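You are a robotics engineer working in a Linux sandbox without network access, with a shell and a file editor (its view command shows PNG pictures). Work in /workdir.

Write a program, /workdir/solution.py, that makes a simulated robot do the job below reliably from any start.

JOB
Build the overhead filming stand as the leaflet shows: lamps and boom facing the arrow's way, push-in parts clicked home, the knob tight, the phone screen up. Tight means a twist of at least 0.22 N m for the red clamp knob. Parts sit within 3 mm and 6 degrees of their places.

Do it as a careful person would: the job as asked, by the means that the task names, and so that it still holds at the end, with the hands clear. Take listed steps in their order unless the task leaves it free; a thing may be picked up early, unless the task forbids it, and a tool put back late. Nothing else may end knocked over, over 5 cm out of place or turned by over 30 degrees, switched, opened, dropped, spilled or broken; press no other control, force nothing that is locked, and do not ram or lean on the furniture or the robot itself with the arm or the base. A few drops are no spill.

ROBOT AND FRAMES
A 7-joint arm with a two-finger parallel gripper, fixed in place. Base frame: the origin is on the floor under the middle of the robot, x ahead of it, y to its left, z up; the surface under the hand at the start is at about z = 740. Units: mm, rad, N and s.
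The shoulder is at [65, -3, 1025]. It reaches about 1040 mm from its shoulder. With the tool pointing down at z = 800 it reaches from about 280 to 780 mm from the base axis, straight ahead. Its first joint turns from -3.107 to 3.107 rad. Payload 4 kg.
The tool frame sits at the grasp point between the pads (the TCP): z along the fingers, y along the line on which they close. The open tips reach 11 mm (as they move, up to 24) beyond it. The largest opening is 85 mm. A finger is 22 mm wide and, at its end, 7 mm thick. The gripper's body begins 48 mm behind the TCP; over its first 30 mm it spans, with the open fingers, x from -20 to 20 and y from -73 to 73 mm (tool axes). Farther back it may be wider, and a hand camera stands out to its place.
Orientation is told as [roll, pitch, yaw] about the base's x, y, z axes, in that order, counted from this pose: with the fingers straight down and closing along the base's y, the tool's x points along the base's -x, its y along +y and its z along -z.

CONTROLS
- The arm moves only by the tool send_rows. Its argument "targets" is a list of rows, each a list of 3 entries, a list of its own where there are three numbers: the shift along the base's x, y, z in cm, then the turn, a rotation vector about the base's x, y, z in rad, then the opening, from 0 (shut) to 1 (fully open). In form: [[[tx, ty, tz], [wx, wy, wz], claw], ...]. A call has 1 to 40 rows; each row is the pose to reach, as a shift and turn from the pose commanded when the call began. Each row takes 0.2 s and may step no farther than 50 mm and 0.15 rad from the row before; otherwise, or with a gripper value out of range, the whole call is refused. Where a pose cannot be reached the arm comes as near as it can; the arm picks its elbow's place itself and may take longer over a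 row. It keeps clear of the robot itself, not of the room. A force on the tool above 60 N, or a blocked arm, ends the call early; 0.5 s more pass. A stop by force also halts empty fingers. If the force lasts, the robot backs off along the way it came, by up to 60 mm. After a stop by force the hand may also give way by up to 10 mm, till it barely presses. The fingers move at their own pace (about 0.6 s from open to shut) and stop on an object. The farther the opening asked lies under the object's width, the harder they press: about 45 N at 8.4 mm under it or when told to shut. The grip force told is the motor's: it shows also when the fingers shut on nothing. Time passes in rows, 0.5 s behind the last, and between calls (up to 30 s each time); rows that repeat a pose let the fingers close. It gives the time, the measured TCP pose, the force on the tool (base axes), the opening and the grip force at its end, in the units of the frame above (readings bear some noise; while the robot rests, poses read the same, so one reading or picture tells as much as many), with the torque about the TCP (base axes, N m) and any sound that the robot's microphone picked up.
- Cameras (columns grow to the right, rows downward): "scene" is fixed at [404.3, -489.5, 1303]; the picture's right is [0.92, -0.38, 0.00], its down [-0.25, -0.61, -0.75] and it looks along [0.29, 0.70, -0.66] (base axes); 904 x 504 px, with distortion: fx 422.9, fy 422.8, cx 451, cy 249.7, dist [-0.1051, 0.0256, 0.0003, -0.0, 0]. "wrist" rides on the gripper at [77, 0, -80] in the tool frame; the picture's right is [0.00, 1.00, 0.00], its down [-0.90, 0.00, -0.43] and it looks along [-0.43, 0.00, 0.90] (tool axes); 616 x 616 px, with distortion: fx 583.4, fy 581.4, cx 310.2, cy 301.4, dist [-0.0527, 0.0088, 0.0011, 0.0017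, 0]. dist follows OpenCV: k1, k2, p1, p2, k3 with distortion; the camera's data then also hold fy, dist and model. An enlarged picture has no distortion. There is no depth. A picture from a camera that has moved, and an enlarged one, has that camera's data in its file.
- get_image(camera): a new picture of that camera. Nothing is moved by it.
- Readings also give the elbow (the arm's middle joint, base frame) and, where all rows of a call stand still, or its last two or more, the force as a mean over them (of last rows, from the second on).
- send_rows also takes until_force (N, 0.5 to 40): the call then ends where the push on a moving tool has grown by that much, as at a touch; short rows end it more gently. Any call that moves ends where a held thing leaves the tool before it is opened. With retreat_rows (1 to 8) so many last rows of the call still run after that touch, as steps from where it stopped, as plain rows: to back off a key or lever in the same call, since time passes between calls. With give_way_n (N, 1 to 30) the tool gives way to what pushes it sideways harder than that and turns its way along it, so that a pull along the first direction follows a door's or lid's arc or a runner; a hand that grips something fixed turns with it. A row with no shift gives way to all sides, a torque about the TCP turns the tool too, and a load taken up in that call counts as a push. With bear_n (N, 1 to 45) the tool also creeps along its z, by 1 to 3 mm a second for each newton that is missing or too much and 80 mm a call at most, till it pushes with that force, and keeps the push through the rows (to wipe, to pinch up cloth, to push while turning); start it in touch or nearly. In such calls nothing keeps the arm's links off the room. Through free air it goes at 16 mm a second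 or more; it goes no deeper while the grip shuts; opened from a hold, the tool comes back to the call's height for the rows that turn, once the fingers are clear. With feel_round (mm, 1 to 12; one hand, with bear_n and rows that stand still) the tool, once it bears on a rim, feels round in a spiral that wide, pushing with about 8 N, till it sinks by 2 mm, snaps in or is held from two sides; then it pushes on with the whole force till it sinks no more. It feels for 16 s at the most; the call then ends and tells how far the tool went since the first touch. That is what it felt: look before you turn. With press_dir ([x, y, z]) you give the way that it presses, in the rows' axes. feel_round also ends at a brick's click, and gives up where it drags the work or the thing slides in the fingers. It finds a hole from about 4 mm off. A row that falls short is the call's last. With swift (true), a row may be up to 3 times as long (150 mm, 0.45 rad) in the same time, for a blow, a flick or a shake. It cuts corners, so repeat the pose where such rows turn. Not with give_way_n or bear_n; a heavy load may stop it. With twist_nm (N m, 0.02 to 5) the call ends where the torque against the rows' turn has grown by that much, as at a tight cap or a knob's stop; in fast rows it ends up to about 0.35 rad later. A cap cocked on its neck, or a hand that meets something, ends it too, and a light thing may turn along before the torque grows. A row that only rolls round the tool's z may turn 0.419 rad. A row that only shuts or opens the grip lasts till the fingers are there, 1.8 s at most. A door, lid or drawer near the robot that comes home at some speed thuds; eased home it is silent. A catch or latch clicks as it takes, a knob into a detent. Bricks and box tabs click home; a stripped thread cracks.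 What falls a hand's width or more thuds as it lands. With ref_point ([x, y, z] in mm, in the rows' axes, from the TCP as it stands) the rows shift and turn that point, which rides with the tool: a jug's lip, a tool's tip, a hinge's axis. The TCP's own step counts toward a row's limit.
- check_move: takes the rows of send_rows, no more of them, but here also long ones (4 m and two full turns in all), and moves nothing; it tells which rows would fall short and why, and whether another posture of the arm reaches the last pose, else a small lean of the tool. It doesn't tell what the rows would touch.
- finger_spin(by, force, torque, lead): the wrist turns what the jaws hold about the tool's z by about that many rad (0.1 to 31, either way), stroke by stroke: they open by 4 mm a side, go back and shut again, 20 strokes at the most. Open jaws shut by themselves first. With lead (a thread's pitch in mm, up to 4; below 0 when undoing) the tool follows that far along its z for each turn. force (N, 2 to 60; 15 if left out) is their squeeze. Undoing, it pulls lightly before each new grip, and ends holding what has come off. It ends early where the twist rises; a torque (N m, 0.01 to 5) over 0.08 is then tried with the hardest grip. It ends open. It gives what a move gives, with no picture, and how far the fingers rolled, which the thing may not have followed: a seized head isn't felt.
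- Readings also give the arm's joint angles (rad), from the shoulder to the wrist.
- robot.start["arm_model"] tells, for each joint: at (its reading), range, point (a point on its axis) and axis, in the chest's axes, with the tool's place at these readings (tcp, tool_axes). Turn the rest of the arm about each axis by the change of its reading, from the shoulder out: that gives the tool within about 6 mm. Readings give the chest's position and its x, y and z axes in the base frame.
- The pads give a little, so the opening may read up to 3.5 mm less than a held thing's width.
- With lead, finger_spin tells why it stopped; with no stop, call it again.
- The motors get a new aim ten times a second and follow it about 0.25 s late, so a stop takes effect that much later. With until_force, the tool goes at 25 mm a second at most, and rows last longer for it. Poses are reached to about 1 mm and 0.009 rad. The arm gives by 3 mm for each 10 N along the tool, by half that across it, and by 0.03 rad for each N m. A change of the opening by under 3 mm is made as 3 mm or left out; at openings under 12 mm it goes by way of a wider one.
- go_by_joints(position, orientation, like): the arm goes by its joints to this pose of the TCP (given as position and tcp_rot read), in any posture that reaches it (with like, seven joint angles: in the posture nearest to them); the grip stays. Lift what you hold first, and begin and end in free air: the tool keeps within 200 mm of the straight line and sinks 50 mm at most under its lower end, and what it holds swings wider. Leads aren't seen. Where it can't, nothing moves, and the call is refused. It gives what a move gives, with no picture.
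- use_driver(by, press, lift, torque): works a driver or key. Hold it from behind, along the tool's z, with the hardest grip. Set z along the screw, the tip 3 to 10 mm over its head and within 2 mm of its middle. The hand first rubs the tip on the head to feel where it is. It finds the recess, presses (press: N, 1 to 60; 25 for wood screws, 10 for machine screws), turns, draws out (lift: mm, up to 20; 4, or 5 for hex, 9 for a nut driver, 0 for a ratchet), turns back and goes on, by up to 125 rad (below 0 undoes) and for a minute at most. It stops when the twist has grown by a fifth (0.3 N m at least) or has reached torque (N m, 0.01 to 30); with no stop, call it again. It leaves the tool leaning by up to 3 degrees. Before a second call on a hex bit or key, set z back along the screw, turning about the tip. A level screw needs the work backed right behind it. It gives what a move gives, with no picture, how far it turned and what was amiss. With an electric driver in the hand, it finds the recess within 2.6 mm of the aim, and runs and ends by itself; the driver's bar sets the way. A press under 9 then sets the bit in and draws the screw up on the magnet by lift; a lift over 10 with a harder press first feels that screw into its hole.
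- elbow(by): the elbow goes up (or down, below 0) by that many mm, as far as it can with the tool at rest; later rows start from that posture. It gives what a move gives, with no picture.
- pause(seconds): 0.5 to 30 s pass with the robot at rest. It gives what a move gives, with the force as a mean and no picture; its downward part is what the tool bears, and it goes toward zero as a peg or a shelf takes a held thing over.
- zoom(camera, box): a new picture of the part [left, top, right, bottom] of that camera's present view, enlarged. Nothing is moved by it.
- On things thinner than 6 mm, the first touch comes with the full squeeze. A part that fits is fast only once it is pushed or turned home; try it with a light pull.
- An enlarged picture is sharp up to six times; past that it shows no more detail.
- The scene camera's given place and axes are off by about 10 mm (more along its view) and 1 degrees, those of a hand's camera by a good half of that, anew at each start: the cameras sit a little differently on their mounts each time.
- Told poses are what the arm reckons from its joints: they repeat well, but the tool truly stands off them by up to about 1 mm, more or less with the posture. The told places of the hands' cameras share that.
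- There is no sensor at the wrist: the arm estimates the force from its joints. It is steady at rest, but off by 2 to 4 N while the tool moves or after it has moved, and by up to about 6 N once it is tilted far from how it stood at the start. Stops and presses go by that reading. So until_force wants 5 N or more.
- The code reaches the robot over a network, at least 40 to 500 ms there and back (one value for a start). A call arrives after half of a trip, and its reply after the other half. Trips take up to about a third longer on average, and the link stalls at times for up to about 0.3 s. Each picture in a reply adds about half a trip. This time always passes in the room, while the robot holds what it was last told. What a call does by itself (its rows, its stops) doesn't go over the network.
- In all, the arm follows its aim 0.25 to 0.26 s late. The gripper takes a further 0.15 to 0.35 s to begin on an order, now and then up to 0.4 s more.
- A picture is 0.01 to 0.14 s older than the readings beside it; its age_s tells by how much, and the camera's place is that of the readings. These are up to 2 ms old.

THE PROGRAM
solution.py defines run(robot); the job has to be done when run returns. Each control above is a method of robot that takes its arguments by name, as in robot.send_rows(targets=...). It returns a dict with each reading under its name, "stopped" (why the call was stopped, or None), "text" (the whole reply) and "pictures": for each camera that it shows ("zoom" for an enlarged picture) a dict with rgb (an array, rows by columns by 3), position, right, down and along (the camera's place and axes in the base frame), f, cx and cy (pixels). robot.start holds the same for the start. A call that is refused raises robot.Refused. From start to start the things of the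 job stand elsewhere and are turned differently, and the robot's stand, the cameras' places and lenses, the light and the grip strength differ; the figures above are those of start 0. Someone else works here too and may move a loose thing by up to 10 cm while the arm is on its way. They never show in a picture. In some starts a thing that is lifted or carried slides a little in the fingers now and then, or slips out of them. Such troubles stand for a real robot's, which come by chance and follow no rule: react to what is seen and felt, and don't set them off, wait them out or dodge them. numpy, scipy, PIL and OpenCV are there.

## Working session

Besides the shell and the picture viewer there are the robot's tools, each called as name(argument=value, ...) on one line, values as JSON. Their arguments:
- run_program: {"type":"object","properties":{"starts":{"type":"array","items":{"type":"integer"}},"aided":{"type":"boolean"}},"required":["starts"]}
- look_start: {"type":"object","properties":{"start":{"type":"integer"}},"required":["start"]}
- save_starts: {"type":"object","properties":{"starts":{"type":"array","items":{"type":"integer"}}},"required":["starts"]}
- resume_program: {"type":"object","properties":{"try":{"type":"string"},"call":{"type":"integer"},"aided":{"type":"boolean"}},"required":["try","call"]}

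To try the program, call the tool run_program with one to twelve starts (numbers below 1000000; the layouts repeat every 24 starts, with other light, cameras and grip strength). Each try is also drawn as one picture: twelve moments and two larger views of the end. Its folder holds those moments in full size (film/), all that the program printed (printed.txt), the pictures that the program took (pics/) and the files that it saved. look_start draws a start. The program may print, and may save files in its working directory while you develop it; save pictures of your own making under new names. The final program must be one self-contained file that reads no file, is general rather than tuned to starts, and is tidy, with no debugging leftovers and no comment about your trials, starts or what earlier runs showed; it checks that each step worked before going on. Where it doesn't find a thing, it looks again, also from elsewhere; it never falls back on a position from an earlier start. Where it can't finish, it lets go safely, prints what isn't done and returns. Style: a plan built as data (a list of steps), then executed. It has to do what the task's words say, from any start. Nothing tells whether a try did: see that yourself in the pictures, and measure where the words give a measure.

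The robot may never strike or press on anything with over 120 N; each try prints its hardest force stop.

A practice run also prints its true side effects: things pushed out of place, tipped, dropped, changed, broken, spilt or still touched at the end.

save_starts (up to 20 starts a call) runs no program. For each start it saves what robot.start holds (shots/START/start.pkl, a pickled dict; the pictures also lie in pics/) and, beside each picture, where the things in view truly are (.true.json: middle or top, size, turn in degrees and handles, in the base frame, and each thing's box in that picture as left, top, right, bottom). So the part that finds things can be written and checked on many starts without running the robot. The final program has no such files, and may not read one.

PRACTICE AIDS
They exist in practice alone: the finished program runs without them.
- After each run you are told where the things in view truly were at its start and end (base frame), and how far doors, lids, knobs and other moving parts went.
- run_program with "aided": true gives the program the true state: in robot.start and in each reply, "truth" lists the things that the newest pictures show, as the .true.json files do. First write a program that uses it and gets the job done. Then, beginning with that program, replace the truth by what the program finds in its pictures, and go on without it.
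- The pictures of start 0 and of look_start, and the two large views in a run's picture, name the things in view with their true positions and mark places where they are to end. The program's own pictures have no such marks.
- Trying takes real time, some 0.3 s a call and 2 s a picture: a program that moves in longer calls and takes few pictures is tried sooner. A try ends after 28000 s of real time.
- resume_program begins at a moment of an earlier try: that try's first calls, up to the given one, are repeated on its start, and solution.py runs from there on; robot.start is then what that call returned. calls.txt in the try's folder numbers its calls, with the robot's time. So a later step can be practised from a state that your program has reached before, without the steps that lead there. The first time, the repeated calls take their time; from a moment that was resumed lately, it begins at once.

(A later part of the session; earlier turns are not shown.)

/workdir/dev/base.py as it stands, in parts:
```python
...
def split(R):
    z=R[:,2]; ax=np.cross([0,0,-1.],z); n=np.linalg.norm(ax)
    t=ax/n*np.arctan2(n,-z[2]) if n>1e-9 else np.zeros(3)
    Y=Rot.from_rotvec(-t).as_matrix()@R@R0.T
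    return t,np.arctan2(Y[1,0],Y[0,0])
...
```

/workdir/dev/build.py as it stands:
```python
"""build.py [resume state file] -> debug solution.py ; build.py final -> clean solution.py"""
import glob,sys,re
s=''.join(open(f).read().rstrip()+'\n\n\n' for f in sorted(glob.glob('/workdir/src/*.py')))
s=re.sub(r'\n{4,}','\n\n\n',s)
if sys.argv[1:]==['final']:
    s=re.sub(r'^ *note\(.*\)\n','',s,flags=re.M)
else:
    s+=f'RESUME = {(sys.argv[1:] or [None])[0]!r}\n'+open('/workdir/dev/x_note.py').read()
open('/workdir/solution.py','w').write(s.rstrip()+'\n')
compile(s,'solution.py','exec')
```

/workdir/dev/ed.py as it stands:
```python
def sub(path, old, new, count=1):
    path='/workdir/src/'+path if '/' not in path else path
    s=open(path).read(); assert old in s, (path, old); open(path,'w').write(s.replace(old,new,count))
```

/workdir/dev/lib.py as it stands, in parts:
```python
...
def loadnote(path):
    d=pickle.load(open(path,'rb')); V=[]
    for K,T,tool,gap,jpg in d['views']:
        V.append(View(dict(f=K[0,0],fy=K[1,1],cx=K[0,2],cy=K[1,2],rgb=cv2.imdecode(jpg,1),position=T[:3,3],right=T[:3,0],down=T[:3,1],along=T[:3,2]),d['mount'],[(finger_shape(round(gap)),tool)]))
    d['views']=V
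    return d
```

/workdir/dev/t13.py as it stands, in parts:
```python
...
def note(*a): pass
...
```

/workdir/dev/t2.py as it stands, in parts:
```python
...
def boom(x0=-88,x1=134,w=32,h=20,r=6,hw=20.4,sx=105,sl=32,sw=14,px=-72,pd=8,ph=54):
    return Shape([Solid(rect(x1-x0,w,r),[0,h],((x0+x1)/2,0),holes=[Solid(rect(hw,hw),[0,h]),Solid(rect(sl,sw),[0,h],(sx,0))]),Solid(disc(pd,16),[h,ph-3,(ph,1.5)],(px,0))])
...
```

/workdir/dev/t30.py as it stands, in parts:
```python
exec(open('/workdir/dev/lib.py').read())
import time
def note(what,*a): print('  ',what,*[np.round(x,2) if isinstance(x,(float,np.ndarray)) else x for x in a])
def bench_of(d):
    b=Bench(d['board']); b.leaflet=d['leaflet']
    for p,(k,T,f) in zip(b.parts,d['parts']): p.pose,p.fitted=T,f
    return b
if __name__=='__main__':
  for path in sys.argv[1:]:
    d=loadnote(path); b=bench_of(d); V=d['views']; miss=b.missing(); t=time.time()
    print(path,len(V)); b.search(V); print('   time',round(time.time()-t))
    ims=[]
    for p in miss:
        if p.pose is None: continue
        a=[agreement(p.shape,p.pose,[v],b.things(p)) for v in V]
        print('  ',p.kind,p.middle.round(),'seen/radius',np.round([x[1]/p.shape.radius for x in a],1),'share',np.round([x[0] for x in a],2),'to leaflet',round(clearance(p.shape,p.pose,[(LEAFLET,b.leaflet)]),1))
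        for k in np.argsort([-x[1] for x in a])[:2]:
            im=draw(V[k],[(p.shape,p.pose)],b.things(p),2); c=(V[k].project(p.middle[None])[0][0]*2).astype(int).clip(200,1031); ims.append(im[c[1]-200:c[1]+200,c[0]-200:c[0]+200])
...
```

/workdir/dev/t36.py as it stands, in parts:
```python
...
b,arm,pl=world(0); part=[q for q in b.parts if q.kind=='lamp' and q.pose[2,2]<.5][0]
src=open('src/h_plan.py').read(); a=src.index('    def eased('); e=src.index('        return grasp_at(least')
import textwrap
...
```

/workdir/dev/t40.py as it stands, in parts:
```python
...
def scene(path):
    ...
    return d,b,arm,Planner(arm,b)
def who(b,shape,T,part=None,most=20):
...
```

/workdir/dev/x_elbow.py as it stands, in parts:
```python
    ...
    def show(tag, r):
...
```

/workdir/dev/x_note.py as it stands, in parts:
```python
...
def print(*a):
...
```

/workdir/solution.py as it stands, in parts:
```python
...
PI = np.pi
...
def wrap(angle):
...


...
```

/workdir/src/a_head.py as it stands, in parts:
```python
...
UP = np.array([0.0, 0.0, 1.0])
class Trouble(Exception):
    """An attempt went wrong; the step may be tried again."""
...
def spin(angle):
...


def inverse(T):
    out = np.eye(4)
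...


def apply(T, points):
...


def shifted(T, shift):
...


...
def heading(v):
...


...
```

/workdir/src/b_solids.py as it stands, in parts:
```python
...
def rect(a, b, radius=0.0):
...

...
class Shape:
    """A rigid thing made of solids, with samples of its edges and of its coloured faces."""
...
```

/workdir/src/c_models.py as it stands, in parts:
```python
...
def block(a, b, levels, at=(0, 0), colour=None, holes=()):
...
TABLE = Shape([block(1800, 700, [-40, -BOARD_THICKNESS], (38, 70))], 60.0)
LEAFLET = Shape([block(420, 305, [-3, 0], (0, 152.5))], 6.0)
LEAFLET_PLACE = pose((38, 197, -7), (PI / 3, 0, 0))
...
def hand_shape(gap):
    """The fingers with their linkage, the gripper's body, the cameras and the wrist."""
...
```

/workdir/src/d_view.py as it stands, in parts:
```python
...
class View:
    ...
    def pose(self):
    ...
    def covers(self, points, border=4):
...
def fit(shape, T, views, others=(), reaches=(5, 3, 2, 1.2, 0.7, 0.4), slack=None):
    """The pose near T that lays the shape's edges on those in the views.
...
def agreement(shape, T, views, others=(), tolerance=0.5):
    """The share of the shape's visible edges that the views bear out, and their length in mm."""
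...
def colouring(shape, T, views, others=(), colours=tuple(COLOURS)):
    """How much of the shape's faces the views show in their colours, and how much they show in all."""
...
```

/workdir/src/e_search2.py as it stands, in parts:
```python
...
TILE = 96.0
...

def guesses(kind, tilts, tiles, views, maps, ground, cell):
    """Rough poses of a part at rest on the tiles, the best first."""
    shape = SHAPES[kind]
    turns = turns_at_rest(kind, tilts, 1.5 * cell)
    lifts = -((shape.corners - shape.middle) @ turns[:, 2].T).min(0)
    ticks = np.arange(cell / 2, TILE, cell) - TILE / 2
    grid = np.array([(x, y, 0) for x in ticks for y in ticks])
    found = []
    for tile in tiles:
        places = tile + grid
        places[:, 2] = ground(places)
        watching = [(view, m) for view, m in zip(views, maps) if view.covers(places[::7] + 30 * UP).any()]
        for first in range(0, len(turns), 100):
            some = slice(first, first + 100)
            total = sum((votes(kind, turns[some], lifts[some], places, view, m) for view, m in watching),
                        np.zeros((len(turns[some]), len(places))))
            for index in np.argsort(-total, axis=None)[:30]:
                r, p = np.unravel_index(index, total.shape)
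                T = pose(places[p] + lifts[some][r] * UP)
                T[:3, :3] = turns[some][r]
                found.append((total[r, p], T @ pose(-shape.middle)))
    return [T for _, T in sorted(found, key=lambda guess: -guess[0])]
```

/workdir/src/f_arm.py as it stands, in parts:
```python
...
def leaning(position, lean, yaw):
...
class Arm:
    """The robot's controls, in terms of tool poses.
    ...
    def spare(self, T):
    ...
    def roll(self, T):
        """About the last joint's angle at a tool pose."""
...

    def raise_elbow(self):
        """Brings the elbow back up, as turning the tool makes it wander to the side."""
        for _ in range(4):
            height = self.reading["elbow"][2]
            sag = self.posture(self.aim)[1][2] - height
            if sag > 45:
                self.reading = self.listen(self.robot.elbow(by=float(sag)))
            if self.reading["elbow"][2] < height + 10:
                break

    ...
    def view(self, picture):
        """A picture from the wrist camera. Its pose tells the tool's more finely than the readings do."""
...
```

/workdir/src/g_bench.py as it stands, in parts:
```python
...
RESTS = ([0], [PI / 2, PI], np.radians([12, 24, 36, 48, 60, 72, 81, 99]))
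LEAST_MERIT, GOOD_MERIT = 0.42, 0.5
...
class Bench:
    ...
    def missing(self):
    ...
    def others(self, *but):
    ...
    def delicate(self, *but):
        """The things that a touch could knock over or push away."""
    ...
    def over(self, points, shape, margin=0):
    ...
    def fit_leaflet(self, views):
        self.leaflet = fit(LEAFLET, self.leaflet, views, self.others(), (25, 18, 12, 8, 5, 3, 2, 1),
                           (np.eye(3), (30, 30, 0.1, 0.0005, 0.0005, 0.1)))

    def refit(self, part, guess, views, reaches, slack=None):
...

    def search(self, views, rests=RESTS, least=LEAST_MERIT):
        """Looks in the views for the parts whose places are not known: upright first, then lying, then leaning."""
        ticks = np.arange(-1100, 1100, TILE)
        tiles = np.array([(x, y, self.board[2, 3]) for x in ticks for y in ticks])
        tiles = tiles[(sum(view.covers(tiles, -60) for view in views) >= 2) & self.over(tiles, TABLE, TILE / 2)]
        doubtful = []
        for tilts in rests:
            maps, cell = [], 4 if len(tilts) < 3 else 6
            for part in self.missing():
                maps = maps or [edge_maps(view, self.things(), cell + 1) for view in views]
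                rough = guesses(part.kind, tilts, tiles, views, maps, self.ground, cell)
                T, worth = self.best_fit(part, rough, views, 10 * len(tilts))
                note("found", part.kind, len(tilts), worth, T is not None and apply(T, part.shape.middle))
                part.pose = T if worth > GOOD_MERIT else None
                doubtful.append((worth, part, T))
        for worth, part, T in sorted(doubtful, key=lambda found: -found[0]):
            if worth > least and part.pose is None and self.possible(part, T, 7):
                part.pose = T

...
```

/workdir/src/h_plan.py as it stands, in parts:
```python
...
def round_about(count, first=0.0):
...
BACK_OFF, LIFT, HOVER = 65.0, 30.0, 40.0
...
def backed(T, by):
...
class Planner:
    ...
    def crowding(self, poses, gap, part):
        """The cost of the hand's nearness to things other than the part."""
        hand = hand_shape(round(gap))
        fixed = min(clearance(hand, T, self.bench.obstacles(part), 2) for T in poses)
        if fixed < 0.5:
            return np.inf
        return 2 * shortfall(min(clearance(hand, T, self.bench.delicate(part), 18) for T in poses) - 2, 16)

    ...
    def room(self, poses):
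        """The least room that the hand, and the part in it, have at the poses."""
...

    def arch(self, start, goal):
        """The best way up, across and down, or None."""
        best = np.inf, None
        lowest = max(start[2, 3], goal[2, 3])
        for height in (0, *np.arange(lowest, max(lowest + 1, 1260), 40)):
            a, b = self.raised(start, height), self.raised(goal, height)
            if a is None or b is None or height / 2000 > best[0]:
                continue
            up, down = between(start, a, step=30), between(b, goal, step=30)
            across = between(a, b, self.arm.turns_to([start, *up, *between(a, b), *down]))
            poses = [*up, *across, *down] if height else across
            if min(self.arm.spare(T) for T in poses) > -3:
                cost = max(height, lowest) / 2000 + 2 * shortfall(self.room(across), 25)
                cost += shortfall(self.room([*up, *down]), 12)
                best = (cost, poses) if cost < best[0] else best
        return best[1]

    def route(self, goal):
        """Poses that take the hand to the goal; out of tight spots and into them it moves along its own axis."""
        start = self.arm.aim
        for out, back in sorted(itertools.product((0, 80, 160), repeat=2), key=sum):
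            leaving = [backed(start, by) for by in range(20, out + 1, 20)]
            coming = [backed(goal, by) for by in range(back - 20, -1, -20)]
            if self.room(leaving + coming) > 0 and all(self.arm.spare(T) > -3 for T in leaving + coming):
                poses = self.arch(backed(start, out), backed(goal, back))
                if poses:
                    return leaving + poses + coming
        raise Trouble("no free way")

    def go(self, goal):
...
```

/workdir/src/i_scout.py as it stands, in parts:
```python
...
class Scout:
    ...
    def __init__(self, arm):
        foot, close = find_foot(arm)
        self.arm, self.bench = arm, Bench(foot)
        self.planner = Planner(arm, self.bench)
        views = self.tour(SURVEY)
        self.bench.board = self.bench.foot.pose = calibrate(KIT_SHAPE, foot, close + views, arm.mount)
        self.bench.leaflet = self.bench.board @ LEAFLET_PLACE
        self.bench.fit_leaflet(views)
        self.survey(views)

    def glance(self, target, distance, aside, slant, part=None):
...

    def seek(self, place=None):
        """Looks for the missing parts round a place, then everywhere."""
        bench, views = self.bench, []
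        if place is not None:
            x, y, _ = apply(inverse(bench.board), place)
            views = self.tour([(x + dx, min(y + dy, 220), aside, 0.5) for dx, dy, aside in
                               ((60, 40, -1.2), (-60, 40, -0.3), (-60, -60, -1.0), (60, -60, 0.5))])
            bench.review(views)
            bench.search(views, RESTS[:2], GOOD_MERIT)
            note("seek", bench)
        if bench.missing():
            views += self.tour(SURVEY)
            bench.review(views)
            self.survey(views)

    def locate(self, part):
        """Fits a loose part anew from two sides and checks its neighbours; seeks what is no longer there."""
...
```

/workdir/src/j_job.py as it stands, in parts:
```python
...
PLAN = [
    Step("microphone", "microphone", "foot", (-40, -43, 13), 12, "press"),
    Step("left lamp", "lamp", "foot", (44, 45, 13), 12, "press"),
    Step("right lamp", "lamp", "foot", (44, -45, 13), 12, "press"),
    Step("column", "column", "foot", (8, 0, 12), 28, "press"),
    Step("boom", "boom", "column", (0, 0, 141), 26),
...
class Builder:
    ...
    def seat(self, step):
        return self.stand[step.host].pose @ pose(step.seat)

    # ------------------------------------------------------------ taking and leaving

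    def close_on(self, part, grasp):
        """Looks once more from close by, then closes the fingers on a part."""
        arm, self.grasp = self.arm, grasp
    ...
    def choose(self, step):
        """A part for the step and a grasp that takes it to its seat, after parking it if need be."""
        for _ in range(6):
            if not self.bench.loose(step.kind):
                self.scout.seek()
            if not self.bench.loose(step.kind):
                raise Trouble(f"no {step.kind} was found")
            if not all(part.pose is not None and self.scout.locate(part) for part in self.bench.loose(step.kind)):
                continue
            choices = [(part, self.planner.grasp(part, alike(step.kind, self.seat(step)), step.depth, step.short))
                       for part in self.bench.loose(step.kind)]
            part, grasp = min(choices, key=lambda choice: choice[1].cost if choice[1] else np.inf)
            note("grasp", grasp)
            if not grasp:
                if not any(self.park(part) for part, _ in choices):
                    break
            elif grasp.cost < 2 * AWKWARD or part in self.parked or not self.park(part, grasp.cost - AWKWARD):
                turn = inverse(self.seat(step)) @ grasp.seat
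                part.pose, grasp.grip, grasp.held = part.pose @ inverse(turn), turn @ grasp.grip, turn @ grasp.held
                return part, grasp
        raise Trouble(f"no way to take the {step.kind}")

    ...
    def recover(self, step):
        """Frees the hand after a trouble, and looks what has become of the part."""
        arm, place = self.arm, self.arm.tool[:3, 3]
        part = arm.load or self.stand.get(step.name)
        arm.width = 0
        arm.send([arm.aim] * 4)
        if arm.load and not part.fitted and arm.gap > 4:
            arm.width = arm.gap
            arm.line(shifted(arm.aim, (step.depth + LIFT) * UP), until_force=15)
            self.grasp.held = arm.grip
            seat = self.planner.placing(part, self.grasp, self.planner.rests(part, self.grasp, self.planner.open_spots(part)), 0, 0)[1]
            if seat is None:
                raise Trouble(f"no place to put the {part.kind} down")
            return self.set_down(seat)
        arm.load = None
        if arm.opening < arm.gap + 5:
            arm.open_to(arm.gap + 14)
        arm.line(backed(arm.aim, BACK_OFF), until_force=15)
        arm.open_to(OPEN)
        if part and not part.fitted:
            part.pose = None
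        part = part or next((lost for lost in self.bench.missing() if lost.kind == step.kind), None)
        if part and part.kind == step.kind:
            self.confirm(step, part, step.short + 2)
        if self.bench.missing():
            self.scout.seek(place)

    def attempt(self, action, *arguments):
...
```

View /workdir/runs/020_start12/film.png

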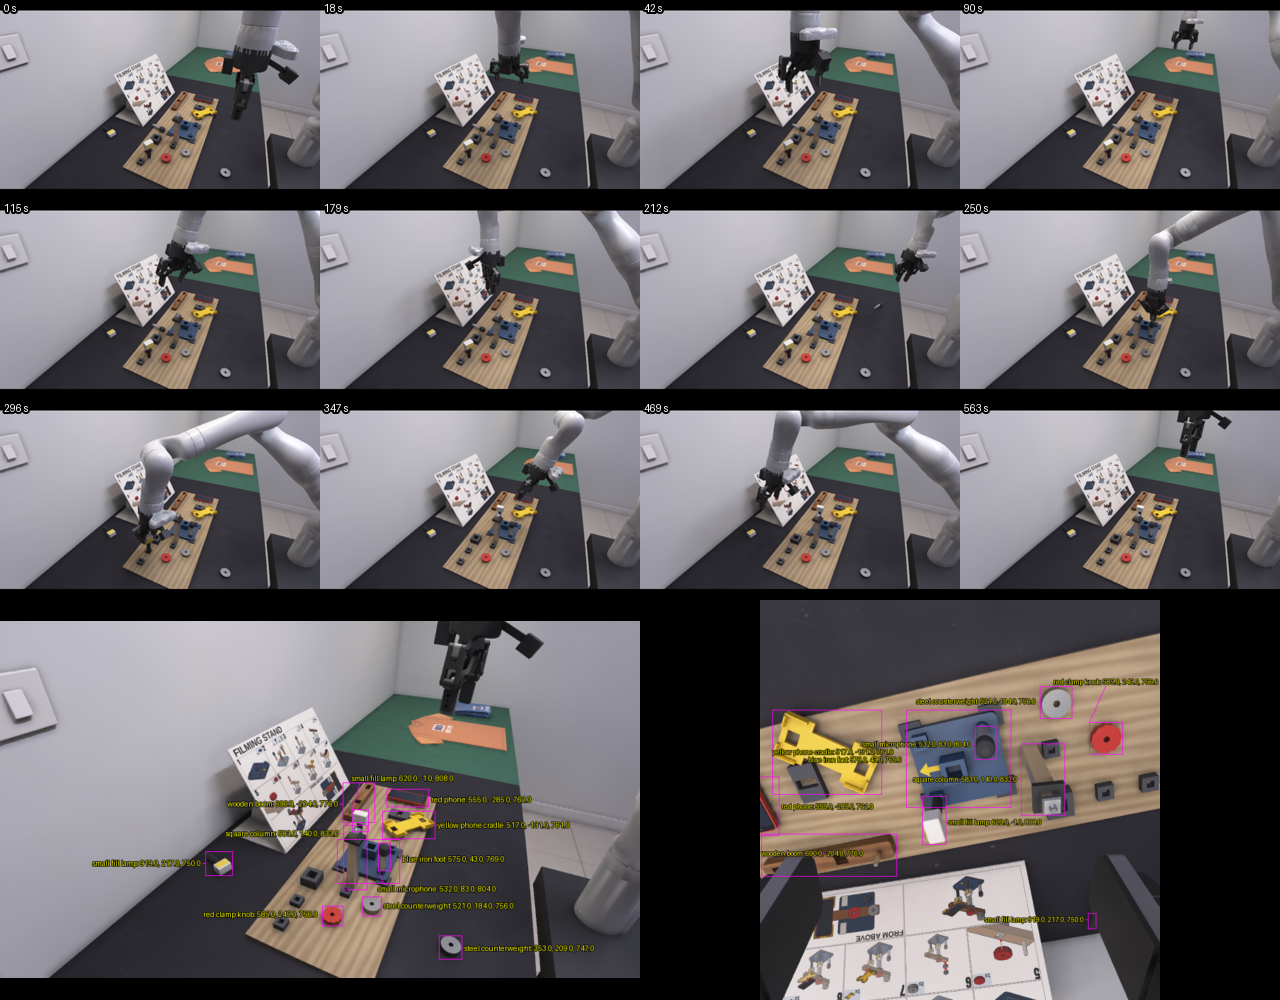

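```bash
cd /workdir/runs; for s in 13 18 19 22; do echo "=== $s"; grep -B5 -A9 "^trouble" 020_start$s/notes.txt | cut -c1-210; done | grep -v "^--" | head -150
```

```text
=== 13
  result 0.41 -0.37 0.02
STEP 7 upper weight after call 373 t 792.9 wall 1525 cpu 74 {'send_rows': 1153, 'get_image': 136, 'zoom': 67, 'elbow': 5}
  [72] locate weight m 0.75 d [0.13 0.16 0.23] [0.1 0.1 4. ] at [491.6  162.91 741.27] rpy [  0.   -3.1 -37.9]
  grasp cost 0.00 w 38 skew 0.00 open 58 grip [ 0.    0.   25.83] rpy [   0.    0. -150.]
  [73] before grasp weight m 0.60 d [0.19 1.04 0.54] [ 0.1  0.5 -0.1] at [491.79 163.95 741.81] rpy [  2.1  -1.5 -98. ]
trouble: the fingers closed to 0.0 mm on the weight
  [74] locate weight m 0.19 d [-0.85 -0.55 -0.45] [  -0.1    6.5 -116.6] at [490.94 163.39 741.36] rpy [  0.   -6.5 145.4]
  [75] search for ['weight'] in 4 views
  found weight 1 0.67 [474.6  233.3  748.47]
  seek crad [ 440 -206  753] t0; phon [ 605 -334  762] t0; weig [475 233 748] t6
  [76] locate weight m 0.75 d [-0.6   0.02 -0.14] [ 0.6  2.1 -5.9] at [474.68 233.16 741.37] rpy [  0.   -3.5 -18.8]
  grasp cost 0.01 w 38 skew 0.00 open 58 grip [-0.    0.   25.83] rpy [ 0. -0.  0.]
  [77] before grasp weight m 0.73 d [-0.85  0.41 -0.3 ] [ 0.3  0.8 -0. ] at [473.83 233.57 741.07] rpy [  2.3  -1.3 -78.8]
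      > 412 t 877.7 {} F [0.7, -0.3, -0.5] Mz 0.21 gap 27.2 p [549.0, 181.0, 1024.2] heard: thud | stopped in row 13: the held thing left the tool; the commanded pose is now the measured one
trouble: the weight slipped
  [78] inspect weight m 0.31 d [0. 0. 0.] [0. 0. 0.] at [623.73  51.38 936.83] rpy [  0.4  -0.2 -90.8]
  [79] inspect weight m 0.26 d [0. 0. 0.] [0. 0. 0.] at [623.92  51.27 936.3 ] rpy [ -0.8  -0.9 -89.8]
  [80] stand boom m 0.79 d [ 0.29 -0.74 -0.88] [ 0.2 -0.8  0.1] at [624.32 -15.02 902.59] rpy [  1.    0.3 -90.3]
  [81] search for ['weight'] in 4 views
  found weight 1 0.69 [529.69 199.27 757.31]
  seek crad [ 440 -206  753] t0; phon [ 605 -334  762] t0; weig [530 199 757] t0
  [82] locate weight m 0.77 d [ 0.93 -0.59 -0.73] [-0.9 -2.   9.2] at [530.62 198.68 749.58] rpy [  0.   -2.2 -20.2]
  grasp cost 0.02 w 38 skew 0.00 open 58 grip [-0.    0.   25.83] rpy [ 0. -0.  0.]
  [83] before grasp weight m 0.85 d [-0.62  0.34 -0.15] [0.1 0.4 0.1] at [529.99 199.02 749.43] rpy [  1.6  -0.9 -80.2]
=== 18
STEP 3 column after call 163 t 375.9 wall 836 cpu 58 {'send_rows': 516, 'get_image': 89, 'zoom': 43}
  [33] locate column m 0.69 d [ 0.11  0.12 -0.11] [0.  0.  0.4] at [696.66  53.67 749.85] rpy [-0.  -0.  21.6]
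  grasp cost 0.01 w 34 skew 0.00 open 54 grip [ -0.    -2.11 148.61] rpy [  0.  -10.3  90. ]
  [34] before grasp column m 0.85 d [-0.03  0.05 -0.15] [ 0.3  0.1 -0.2] at [696.64  53.72 749.7 ] rpy [  0.1   0.3 -68.5]
      > 173 t 399.3 {} F [0.2, 0.3, 6.1] Mz -0.07 gap 7.3 p [698.6, 50.1, 932.5] stopped in row 3: the held thing left the tool; the commanded pose is now the measured one
trouble: the column slipped
  [35] in hand column m 0.29 d [ -0.88   5.39 -20.18] [ 1.  -0.6 -0.1] at [ 390.21 -111.    760.37] rpy [  1.    0.7 -59.7]
      > 180 t 413.5 {'until_force': 7} F [0.1, -0.8, 2.2] Mz 0.12 gap 7.3 p [391.8, -119.0, 925.9] stopped in row 1: force; 
  [36] locate column m 0.10 d [  1.33   1.83 -35.33] [-0.1 -0.  -9.9] at [ 391.91 -115.09  741.96] rpy [ -0.    0.  -69.4]
  [37] search for ['column'] in 4 views
  found column 1 0.66 [377.75 -91.93 823.72]
  seek crad [ 340 -317  753] t0; boom [ 691 -203  777] t0; phon [ 556 -285  763] t0; knob [586 245 756] t0; weig [496 274 756] t0; weig [361 291 748] t4; colu [378 -92 824] t0
  [38] locate column m 0.70 d [-0.27  0.46  0.66] [0. 0. 0.] at [377.51 -91.5  740.62] rpy [-0.   0.  15.1]
  grasp cost 0.01 w 34 skew 0.00 open 54 grip [ -0.    -2.11 148.61] rpy [  0.  -10.3  90. ]
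  [39] before grasp column m 0.79 d [0.33 0.17 0.53] [ 0.2 -0.  -0. ] at [377.85 -91.33 741.15] rpy [  0.1   0.2 -74.9]
  result 1.09 -0.33 0.01
STEP 8 cradle after call 435 t 983.6 wall 1939 cpu 77 {'send_rows': 1479, 'get_image': 169, 'zoom': 80, 'elbow': 4}
  [87] locate cradle m 0.67 d [-0.11  0.19 -0.44] [-0.1  0.1  0.1] at [ 340.23 -316.58  741.14] rpy [-0.   0.1 89.7]
  grasp cost 0.01 w 40 skew 0.00 open 60 grip [-0.   -0.   31.57] rpy [ 0. -0. 90.]
  [88] before grasp cradle m 0.75 d [ 0.6  -0.37  0.61] [ 0.1 -0.1 -0. ] at [ 340.83 -316.95  741.74] rpy [  0.1  -0.  -90.3]
trouble: the fingers closed to 0.0 mm on the cradle
  [89] locate cradle m 0.00 d [ 3.59 -5.35 -0.72] [-4.7 -1.7 -2.8] at [ 344.42 -322.3   741.02] rpy [  1.9  -4.7 -93.1]
  [90] search for ['cradle'] in 4 views
  found cradle 1 0.62 [ 358.08 -222.1   753.27]
  seek crad [ 358 -222  753] t0; phon [ 556 -285  763] t0
  [91] locate cradle m 0.69 d [ 0.25  0.64 -0.01] [-0.  0. -0.] at [ 358.34 -221.46  741.51] rpy [-0.   0.1 89.9]
  grasp cost 0.01 w 40 skew 0.00 open 60 grip [-0.   -0.   31.57] rpy [ 0. -0. 90.]
  [92] before grasp cradle m 0.75 d [ 0.21 -0.73  0.48] [ 0.1 -0.1 -0. ] at [ 358.55 -222.19  741.99] rpy [  0.1  -0.  -90.1]
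  [93] in hand cradle m 0.79 d [ 0.32 -0.01 -0.66] [ 0.1 -0.3 -0. ] at [ 577.37 -103.63  961.72] rpy [  1.4   0.2 -90.1]
  [94] host boom m 0.41 d [0.42 0.46 0.02] [-0.  0. -0.] at [577.57  35.7  902.93] rpy [  0.8   0.  -90. ]
=== 19
STEP 7 upper weight after call 392 t 828.2 wall 1616 cpu 81 {'elbow': 8, 'send_rows': 1200, 'get_image': 145, 'zoom': 65}
  [70] locate weight m 0.84 d [-0.11  0.04 -0.56] [0.  0.  1.4] at [393.29 195.65 740.62] rpy [ -0.   -0.  -18.7]
  grasp cost 0.00 w 38 skew 0.00 open 58 grip [-0.    0.   25.83] rpy [ 0. -0.  0.]
  [71] before grasp weight m 0.84 d [ 0.05 -0.01  0.69] [-0.2 -0.3 -0.1] at [393.34 195.64 741.31] rpy [  0.3  -0.3 -78.8]
      > 401 t 845.0 {} F [-0.5, -0.4, 1.0] Mz 0.08 gap 0.0 p [394.3, 195.6, 797.4] stopped in row 3: the held thing left the tool; the commanded pose is now the measured one
trouble: the weight slipped
  [72] inspect weight m 0.31 d [0. 0. 0.] [0. 0. 0.] at [574.35 102.32 937.02] rpy [ -1.   -0.5 -90.2]
  [73] inspect weight m 0.20 d [0. 0. 0.] [0. 0. 0.] at [574.88 101.86 936.75] rpy [ -0.2  -0.  -91.6]
  [74] stand boom m 0.84 d [ 0.32 -0.15 -0.45] [ 0.  -0.3 -0. ] at [574.43  36.03 902.44] rpy [  0.3   0.1 -90.4]
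  [75] search for ['weight'] in 4 views
  found weight 1 0.79 [394.33 195.61 748.31]
  seek crad [ 534 -100  762] t0; phon [ 555 -284  763] t0; weig [394 196 748] t0
  [76] locate weight m 0.87 d [ 0.02  0.15 -0.08] [-0. -0.  1.] at [394.34 195.76 741.23] rpy [  0.   -0.  -16.6]
  grasp cost 0.01 w 38 skew 0.00 open 58 grip [-0.    0.   25.83] rpy [ 0. -0.  0.]
  [77] before grasp weight m 0.82 d [ 0.27 -0.24  0.31] [-0.1 -0.2 -0. ] at [394.61 195.52 741.54] rpy [  0.2  -0.2 -76.6]
      > 437 t 923.0 {} F [1.2, -0.9, 0.2] Mz 0.07 gap 0.5 p [394.6, 195.3, 973.5] heard: thud | stopped in row 7: the held thing left the tool; the commanded pose is now the measured one
trouble: the weight slipped
  [78] inspect weight m 0.20 d [0. 0. 0.] [0. 0. 0.] at [575.36 101.88 937.09] rpy [  0.4  -0.4 -89.2]
  [79] inspect weight m 0.24 d [0. 0. 0.] [0. 0. 0.] at [575.07 101.93 937.02] rpy [  0.4   0.3 -91.3]
  [80] stand boom m 0.85 d [0.08 0.04 0.01] [-0.  -0.1  0. ] at [574.51  36.07 902.45] rpy [  0.4   0.1 -90.3]
  [81] search for ['weight'] in 4 views
  found weight 1 0.82 [425.94 298.97 748.64]
  seek crad [ 534 -100  762] t0; phon [ 555 -284  763] t0; weig [426 299 749] t0
  [82] locate weight m 0.86 d [ 0.46 -0.24 -1.08] [ -0.    0.  -30.7] at [426.4  298.74 740.56] rpy [  0.   -0.  -11.2]
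  grasp cost 0.01 w 38 skew 0.00 open 58 grip [-0.   -0.   25.83] rpy [ 0. -0. 30.]
  [83] before grasp weight m 0.85 d [-0.33  0.04  0.86] [ 0.  -0.4  0. ] at [426.07 298.77 741.42] rpy [   0.4    0.1 -101.1]
  result 0.41 -0.44 0.01
STEP 8 cradle after call 490 t 1039.8 wall 2033 cpu 89 {'elbow': 13, 'send_rows': 1514, 'get_image': 226, 'zoom': 75}
  [92] locate cradle m 0.67 d [ 0.12 -0.26 -0.94] [ 0. -0.  0.] at [ 534.51 -100.18  749.63] rpy [-0.   0.  94.8]
  grasp cost 0.74 w 67 skew 0.00 open 85.0 grip [ 0.   48.   26.92] rpy [  0.  -0. -90.]
  [93] before grasp cradle m 0.78 d [-0.42 -0.21  0.74] [-0.2  0.1 -0.1] at [ 534.09 -100.39  750.37] rpy [ 0.1  0.2 94.8]
trouble: no free way
  [94] in hand cradle m 0.80 d [ 0.02 -0.03 -0.56] [ 0.3  0.1 -0.4] at [ 338.82 -316.17  781.02] rpy [ 0.1 -0.1 89.6]
      > 507 t 1083.4 {'until_force': 6} F [1.1, -0.9, 1.1] Mz 0.04 gap 67.2 p [292.4, -316.3, 768.5] stopped in row 5: force; 
  [95] locate cradle m 0.72 d [ 0.55  0.6  -0.28] [-0.1  0.5  0.1] at [ 341.25 -315.44  741.23] rpy [ 0.   0.1 90.2]
  grasp cost 0.00 w 40 skew 0.00 open 60 grip [-0.   -0.   31.57] rpy [ 0. -0. 90.]
  [96] before grasp cradle m 0.78 d [ 0.63 -0.59  0.83] [0.2 0.  0. ] at [ 341.87 -316.03  742.06] rpy [ -0.    0.2 -89.8]
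  [97] in hand cradle m 0.80 d [ 0.06 -0.2  -0.88] [ 0.   0.1 -0.1] at [ 573.26 -102.73  961.77] rpy [  0.2   0.3 -90.4]
  [98] host boom m 0.14 d [ 0.52  0.53 -0.  ] [-0. -0.  0.] at [574.51  36.55 902.94] rpy [  0.3   0.1 -90.3]
  [99] in hand cradle m 0.79 d [ 0.01 -0.01  0.02] [ 0. -0. -0.] at [572.92 -68.22 926.83] rpy [  0.2   0.3 -90.4]
  [100] host boom m 0.12 d [ 0.53 -0.16  0.05] [0.  0.  0.1] at [574.52  35.87 903.  ] rpy [  0.3   0.1 -90.2]
=== 22
  [58] locate weight m 0.85 d [-0.17  0.27  0.49] [ 0.   0.  -7.8] at [595.83 147.43 750.09] rpy [ -0.   -0.  -25.7]
  [59] locate weight m 0.81 d [-0.3   0.12  0.3 ] [ 0.   0.  10.4] at [493.79  87.3  749.96] rpy [ -0.  -0. -47.]
  grasp cost 0.01 w 38 skew 0.00 open 58 grip [-0.    0.   25.83] rpy [ 0. -0.  0.]
  [60] before grasp weight m 0.87 d [ 0.29 -0.23  0.03] [-0.1 -0.1 -0. ] at [596.12 147.2  750.12] rpy [  0.1  -0.1 -85.7]
      > 330 t 686.9 {} F [0.3, 0.0, -1.0] Mz -0.08 gap 27.3 p [596.0, 148.2, 806.8] stopped in row 3: the held thing left the tool; the commanded pose is now the measured one
trouble: the weight slipped
  [61] inspect weight m 0.05 d [0. 0. 0.] [0. 0. 0.] at [575.86  -0.87 927.06] rpy [  1.1   0.6 -90.3]
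  [62] inspect weight m 0.07 d [0. 0. 0.] [0. 0. 0.] at [577.7    0.96 923.68] rpy [ -0.2   0.1 -90.8]
  [63] stand boom m 0.82 d [ 0.42 -0.27 -0.76] [0. 0. 0.] at [575.41 -66.34 902.83] rpy [  0.6   0.1 -90.5]
  [64] search for ['weight'] in 4 views
  found weight 1 0.81 [593.14 143.02 756.05]
  seek crad [ 525 -230  763] t3; phon [ 555 -386  763] t0; weig [593 143 756] t0; weig [494  87 757] t0
  [65] locate weight m 0.81 d [-0.    0.14  0.53] [ 0.   0.  15.4] at [593.14 143.16 749.58] rpy [ -0.   -0.  -33.7]
  [66] locate weight m 0.85 d [ 0.12 -0.02  0.23] [-0.  -0.   3.9] at [493.91  87.28 750.2 ] rpy [  0.   -0.  -43.2]
  grasp cost 0.01 w 38 skew 0.00 open 58 grip [-0.    0.   25.83] rpy [ 0. -0.  0.]
```

```bash
cd /workdir; python3 - <<'E'
exec(open('dev/ed.py').read())
sub('g_bench.py','''        self.leaflet = fit(LEAFLET, self.leaflet, views, self.others(), (25, 18, 12, 8, 5, 3, 2, 1),
                           (np.eye(3), (30, 30, 0.1, 0.0005, 0.0005, 0.1)))
''','''        """Finds the leaflet, which stands somewhere behind the board."""
        slack = np.eye(3), (30, 30, 0.1, 0.0005, 0.0005, 0.1)
        rough = [self.board @ pose((x, y, 0)) @ LEAFLET_PLACE for x in range(-200, 201, 25) for y in (-30, 0, 30)]
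        rough.sort(key=lambda T: -np.divide(*colouring(LEAFLET, T, views)))
        fits = [fit(LEAFLET, T, views, (), (25, 18, 12, 8, 5, 3, 2, 1), slack) for T in rough[:12]]
        self.leaflet = max(fits, key=lambda T: agreement(LEAFLET, T, views, tolerance=1.5)[0])
''')
sub('c_models.py','LEAFLET = Shape([block(420, 305, [-3, 0], (0, 152.5))], 6.0)','LEAFLET = Shape([block(420, 305, [-3, 0], (0, 152.5), "white")], 6.0)')
sub('i_scout.py','''        self.bench.leaflet = self.bench.board @ LEAFLET_PLACE
''','')
E
cat > dev/t41.py <<'E'
exec(open('/workdir/dev/t30.py').read().split("if __name__")[0])
for s in map(int,sys.argv[1:]):
    p=sorted(glob.glob(f'runs/0[12][80]_start{s}/n001.pkl'))
    if not p: continue
    d=loadnote(p[-1]); b=bench_of(d); V=d['views']; t=time.time(); old=b.leaflet
    rough = [(x,y,np.divide(*colouring(LEAFLET,b.board @ pose((x, y, 0)) @ LEAFLET_PLACE,V))) for x in range(-200, 201, 25) for y in (-30, 0, 30)]
    rough.sort(key=lambda r:-r[2])
    b.fit_leaflet(V); f=lambda T:(apply(inverse(b.board),T[:3,3]).round(),round(np.degrees(heading((inverse(b.board)@T)[:3,0])),1),round(agreement(LEAFLET,T,V,tolerance=1.5)[0],2))
    print(s,f(old),f(b.leaflet),round(time.time()-t,1),[(x,y,round(c,2)) for x,y,c in rough[:3]],flush=True)
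E
export OMP_NUM_THREADS=1; (timeout 550 python3 dev/t41.py $(seq 0 11) > dev/o1.txt 2>&1 &) ; timeout 550 python3 dev/t41.py $(seq 12 23) > dev/o2.txt 2>&1; sleep 15; cat dev/o1.txt dev/o2.txt | sed 's/np.float64//g; s/array//g'
```

```text
0 (([ 39., 194.,  -7.]), (-0.0), (0.88)) (([ 39., 194.,  -7.]), (-0.0), (0.88)) 2.5 [(0, 30, (0.89)), (0, 0, (0.87)), (25, 30, (0.87))]
1 (([ 50., 202.,  -7.]), (-1.2), (0.87)) (([ 50., 202.,  -7.]), (-1.2), (0.87)) 2.5 [(25, 30, (0.9)), (0, 30, (0.89)), (0, 0, (0.89))]
2 (([ 25., 199.,  -7.]), (-1.0), (0.87)) (([ 25., 199.,  -7.]), (-1.0), (0.87)) 2.5 [(0, 30, (0.89)), (-25, 30, (0.89)), (-25, 0, (0.88))]
3 (([ 39., 191.,  -7.]), (3.0), (0.51)) (([ 91., 194.,  -7.]), (2.9), (0.83)) 2.5 [(50, 30, (0.85)), (75, 30, (0.84)), (50, 0, (0.84))]
4 (([ 53., 204.,  -7.]), (0.3), (0.81)) (([ 53., 204.,  -7.]), (0.3), (0.81)) 2.5 [(25, 30, (0.86)), (0, 30, (0.83)), (50, 30, (0.82))]
5 (([ 46., 210.,  -7.]), (-0.4), (0.9)) (([ 46., 210.,  -7.]), (-0.4), (0.9)) 2.5 [(0, 30, (0.86)), (25, 30, (0.86)), (50, 30, (0.83))]
6 (([ 50., 206.,  -7.]), (-1.8), (0.9)) (([ 50., 206.,  -7.]), (-1.8), (0.9)) 2.5 [(25, 30, (0.89)), (0, 30, (0.88)), (0, 0, (0.85))]
7 (([ 38., 173.,  -7.]), (1.1), (0.78)) (([ 38., 173.,  -7.]), (1.1), (0.78)) 2.8 [(0, 30, (0.9)), (25, 30, (0.9)), (-25, 30, (0.88))]
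8 (([ 51., 195.,  -7.]), (-2.0), (0.8)) (([ 51., 195.,  -7.]), (-2.0), (0.8)) 3.0 [(25, 30, (0.89)), (0, 30, (0.86)), (50, 30, (0.86))]
9 (([ 53., 209.,  -7.]), (0.7), (0.52)) (([ 87., 209.,  -7.]), (0.6), (0.84)) 2.7 [(50, 30, (0.92)), (25, 30, (0.9)), (75, 30, (0.89))]
10 (([ 32., 198.,  -7.]), (-1.0), (0.83)) (([ 32., 198.,  -7.]), (-1.0), (0.83)) 2.9 [(0, 30, (0.88)), (0, 0, (0.87)), (-25, 30, (0.85))]
11 (([ 45., 183.,  -7.]), (1.8), (0.55)) (([ 97., 184.,  -7.]), (1.8), (0.86)) 2.7 [(75, 30, (0.89)), (50, 30, (0.89)), (50, 0, (0.89))]
12 (([ 39., 202.,  -7.]), (-1.6), (0.55)) (([150., 199.,  -7.]), (-1.7), (0.86)) 2.2 [(125, 30, (0.89)), (100, 30, (0.87)), (125, 0, (0.87))]
13 (([ 58., 201.,  -7.]), (0.2), (0.81)) (([ 58., 201.,  -7.]), (0.2), (0.81)) 2.5 [(25, 0, (0.88)), (25, 30, (0.87)), (0, 0, (0.85))]
15 (([ 39., 194.,  -7.]), (-0.1), (0.8)) (([ 39., 194.,  -7.]), (-0.1), (0.8)) 2.7 [(0, 30, (0.87)), (25, 30, (0.87)), (0, 0, (0.87))]
16 (([ 38., 195.,  -7.]), (-0.1), (0.89)) (([ 38., 195.,  -7.]), (-0.1), (0.89)) 2.3 [(0, 30, (0.92)), (0, 0, (0.9)), (25, 30, (0.89))]
17 (([ 39., 194.,  -7.]), (-0.1), (0.82)) (([ 39., 194.,  -7.]), (-0.1), (0.82)) 2.7 [(0, 30, (0.89)), (0, 0, (0.87)), (25, 30, (0.87))]
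18 (([ 13., 201.,  -7.]), (2.9), (0.78)) (([ 13., 201.,  -7.]), (2.9), (0.78)) 2.6 [(-25, 30, (0.89)), (-50, 30, (0.85)), (-25, 0, (0.85))]
19 (([ 39., 195.,  -7.]), (-0.1), (0.81)) (([ 39., 195.,  -7.]), (-0.1), (0.81)) 2.8 [(0, 30, (0.9)), (0, 0, (0.89)), (25, 30, (0.88))]
20 (([ 64., 204.,  -7.]), (-2.3), (0.89)) (([ 64., 204.,  -7.]), (-2.3), (0.89)) 2.7 [(25, 30, (0.89)), (50, 30, (0.88)), (25, 0, (0.85))]
21 (([ 51., 205.,  -7.]), (-2.3), (0.56)) (([ 83., 204.,  -7.]), (-2.4), (0.82)) 2.6 [(50, 30, (0.87)), (75, 30, (0.85)), (25, 30, (0.85))]
22 (([ 40., 199.,  -7.]), (0.1), (0.52)) (([ 93., 199.,  -7.]), (0.1), (0.8)) 2.6 [(75, 30, (0.89)), (50, 0, (0.89)), (50, 30, (0.89))]
23 (([ 46., 177.,  -7.]), (-0.2), (0.47)) (([112., 177.,  -7.]), (-0.3), (0.83)) 2.6 [(75, 30, (0.91)), (100, 30, (0.9)), (50, 30, (0.89))]
```

```bash
cd /workdir; python3 - <<'E'
exec(open('dev/ed.py').read())
sub('g_bench.py','''        rough = [self.board @ pose((x, y, 0)) @ LEAFLET_PLACE for x in range(-200, 201, 25) for y in (-30, 0, 30)]
        rough.sort(key=lambda T: -np.divide(*colouring(LEAFLET, T, views)))
        fits = [fit(LEAFLET, T, views, (), (25, 18, 12, 8, 5, 3, 2, 1), slack) for T in rough[:12]]
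''','''        fits = [fit(LEAFLET, self.board @ pose((x, y, 0)) @ LEAFLET_PLACE, views, (), (25, 18, 12, 8, 5, 3, 2, 1), slack)
                for x in range(-200, 201, 25) for y in (-15, 15)]
''')
sub('c_models.py',', (0, 152.5), "white")], 6.0)',', (0, 152.5))], 6.0)')

# search on given perches
sub('g_bench.py','''    def search(self, views, rests=RESTS, least=LEAST_MERIT):
        """Looks in the views for the parts whose places are not known: upright first, then lying, then leaning."""
        ticks = np.arange(-1100, 1100, TILE)
        tiles = np.array([(x, y, self.board[2, 3]) for x in ticks for y in ticks])
        tiles = tiles[(sum(view.covers(tiles, -60) for view in views) >= 2) & self.over(tiles, TABLE, TILE / 2)]
        doubtful = []
''','''    def patches(self, views):
        """The table in square patches of places, as far as two of the views show it."""
        ticks = np.arange(-1100, 1100, TILE)
        tiles = np.array([(x, y, self.board[2, 3]) for x in ticks for y in ticks])
        return tiles[(sum(view.covers(tiles, -60) for view in views) >= 2) & self.over(tiles, TABLE, TILE / 2)]

    def search(self, views, rests=RESTS, least=LEAST_MERIT, perches=None):
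        """Looks in the views for the parts whose places are not known: upright first, then lying, then leaning.

        They are sought on the table, or else round the given perches and at their heights.
        """
        tiles, ground = (perches, lambda places: places[:, 2]) if perches else (self.tiles(views), self.ground)
        doubtful = []
''')
sub('g_bench.py','''    def patches(self, views):
        """The table in square patches of places, as far as two of the views show it."""''','''    def tiles(self, views):
        """The middles of the squares of table that at least two of the views show."""''')
sub('g_bench.py','tiles, views, maps, self.ground, cell)','tiles, views, maps, ground, cell)')
sub('i_scout.py','''    def seek(self, place=None):
        """Looks for the missing parts round a place, then everywhere."""''','''    def seek(self, place=None, perches=None):
        """Looks for the missing parts round a place, then on the stand's perches, then everywhere."""''')
sub('i_scout.py','''            note("seek", bench)
        if bench.missing():
''','''            note("seek", bench)
        if bench.missing() and perches:
            above = [self.glance(np.mean(perches, 0), 380, aside, 0.55) for aside in (-1.4, -0.4, 0.6)]
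            bench.search(above, RESTS, GOOD_MERIT, perches)
            note("perch", bench)
        if bench.missing():
''')
sub('j_job.py','''        return self.stand[step.host].pose @ pose(step.seat)
''','''        return self.stand[step.host].pose @ pose(step.seat)

    def perches(self, step):
        """Places round a seat and above it where a part that slips on its way in may come to rest."""
        return [apply(self.seat(step), (x, y, z)) for x, y in rect(TILE, TILE) for z in np.arange(0, step.depth + 8, 6)]
''')
sub('j_job.py','''                self.scout.seek()
''','''                self.scout.seek(None, self.perches(step))
''')
sub('j_job.py','''            self.scout.seek(place)
''','''            self.scout.seek(place, self.perches(step))
''')

# routes
sub('h_plan.py','''    def arch(self, start, goal):
        """The best way up, across and down, or None."""''','''    def reaches(self, poses):
        """Whether the poses are in reach, or no farther out of it than the arm already stands."""
        least = min(0, self.arm.spare(self.arm.aim)) - 3
        return all(self.arm.spare(T) > least for T in poses)

    def arch(self, start, goal):
        """The best way up, across and down, or None."""''')
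sub('h_plan.py','''            if min(self.arm.spare(T) for T in poses) > -3:
''','''            if self.reaches(poses):
''')
sub('h_plan.py','''        """Poses that take the hand to the goal; out of tight spots and into them it moves along its own axis."""
        start = self.arm.aim
        for out, back in sorted(itertools.product((0, 80, 160), repeat=2), key=sum):
            leaving = [backed(start, by) for by in range(20, out + 1, 20)]
            coming = [backed(goal, by) for by in range(back - 20, -1, -20)]
            if self.room(leaving + coming) > 0 and all(self.arm.spare(T) > -3 for T in leaving + coming):
                poses = self.arch(backed(start, out), backed(goal, back))
                if poses:
                    return leaving + poses + coming
        raise Trouble("no free way")
''','''        """Poses that take the hand to the goal.

        Into tight spots it moves along its own axis, and out of them the same way or else sideways.
        """
        start = self.arm.aim
        ways = [-start[:3, 2], *(spin(angle)[:3, 0] for angle in round_about(8, heading(-start[:3, 3])))]
        for way, (out, back) in itertools.product(ways, sorted(itertools.product((0, 80, 160), repeat=2), key=sum)):
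            leaving = [shifted(start, by * way) for by in range(20, out + 1, 20)]
            coming = [backed(goal, by) for by in range(back - 20, -1, -20)]
            if (out or way is ways[0]) and self.room(leaving + coming) > 0 and self.reaches(leaving + coming):
                poses = self.arch(shifted(start, out * way), backed(goal, back))
                if poses:
                    return leaving + poses + coming
        raise Trouble("no free way")
''')
sub('h_plan.py','self.bench.delicate(part), 18) for T in poses) - 2, 16)','self.bench.delicate(part), 18) for T in poses) - 0.5, 17.5)')
E
cat > dev/t42.py <<'E'
exec(open('/workdir/dev/t40.py').read().split("if __name__=='__main__':\n    d,b")[0])
for path,sy in (('runs/020_start17/n081.pkl',-48),('runs/020_start19/n093.pkl',48)):
    d,b,arm,pl=scene(path); p=b.parts[d['index']]; p.pose=d['T']; boom=[q for q in b.parts if q.kind=='boom'][0]
    seat=boom.pose@pose(PLAN[8].seat)
    grip=inverse(p.pose)@backed(arm.aim,-BACK_OFF); arm.aim=shifted(p.pose@grip,LIFT*UP); arm.reading=dict(arm.reading,finger_gap=67); arm.opening=0; arm.load,arm.grip=p,grip
    print(who(b,hand_shape(67),arm.aim,p),who(b,p.shape,arm.aim@inverse(grip),p))
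    goal=shifted(seat@grip,52*UP)@pose((0,35,0)); print('goal',who(b,hand_shape(67),goal,p),who(b,p.shape,goal@inverse(grip),p),arm.spare(goal))
    t=time.time()
    try: w=pl.route(goal); print(len(w),pl.room(w),[T[:3,3].round() for T in w[:10]])
    except Trouble as e: print(e)
    print(time.time()-t)
E
OMP_NUM_THREADS=1 timeout 500 python3 dev/t42.py | sed 's/np.float64//g; s/array//g'; sed -i 's/^    rough = .*//; s/^    rough.sort.*//; s/,\[(x,y,round(c,2)) for x,y,c in rough\[:3\]\]//' dev/t41.py; OMP_NUM_THREADS=1 timeout 300 python3 dev/t41.py 0 3 7 12 18 23 | sed 's/np.float64//g; s/array//g'
```

```text
{'boom': (2.3)} {}
goal {} {} 89.91438458665334
25 11.32919844608594 [([ 553., -182.,  812.]), ([ 536., -192.,  812.]), ([ 518., -201.,  812.]), ([ 500., -211.,  812.]), ([ 500., -211.,  838.]), ([ 500., -211.,  864.]), ([ 500., -211.,  890.]), ([ 500., -211.,  916.]), ([ 500., -211.,  942.]), ([ 500., -211.,  967.])]
1.0053753852844238
{'boom': (3.1)} {}
goal {} {} 89.85338204841575
36 22.08815024877751 [([ 467., -100.,  806.]), ([447., -96., 806.]), ([428., -92., 806.]), ([408., -87., 806.]), ([408., -87., 832.]), ([408., -87., 858.]), ([408., -87., 884.]), ([408., -87., 910.]), ([408., -87., 937.]), ([408., -87., 963.])]
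1.4838526248931885
0 (([ 39., 194.,  -7.]), (-0.0), (0.88)) (([ 39., 194.,  -7.]), (-0.0), (0.88)) 4.5
3 (([ 39., 191.,  -7.]), (3.0), (0.51)) (([ 91., 194.,  -7.]), (2.9), (0.83)) 4.9
7 (([ 38., 173.,  -7.]), (1.1), (0.78)) (([ 38., 173.,  -7.]), (1.1), (0.78)) 4.9
12 (([ 39., 202.,  -7.]), (-1.6), (0.55)) (([150., 199.,  -7.]), (-1.7), (0.86)) 4.8
18 (([ 13., 201.,  -7.]), (2.9), (0.78)) (([ 13., 201.,  -7.]), (2.9), (0.78)) 4.8
23 (([ 46., 177.,  -7.]), (-0.2), (0.47)) (([112., 177.,  -7.]), (-0.3), (0.83)) 5.1
```

```bash
cd /workdir; python3 - <<'E'
exec(open('dev/ed.py').read())
sub('f_arm.py','''    def raise_elbow(self):''','''    def unwind(self):
        """Takes the posture from which the whole table is in reach: first joint towards the tool, elbow up."""
        bearing = heading(self.aim[:3, 3])
        position = apply(spin(bearing), (450, 0, 1100))
        self.reading = self.robot.go_by_joints(position=position.tolist(), orientation=[0, 0, float(wrap(bearing - 1))],
                                               like=[bearing, 0.3, 0, 1.4, 0, 1.45, 1 - PI])
        self.aim = self.tool

    def raise_elbow(self):''')
E
python3 dev/build.py final; cat >> solution.py <<'E'


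def run(robot):
    arm = Arm(robot)
    print(arm.reading['joint angles'], arm.reading['position'])
    try:
        arm.unwind()
        print(arm.reading['text'][:900], arm.roll(arm.aim))
    except robot.Refused as e:
        print('refused', e)
E
```

```text
(no output)
```

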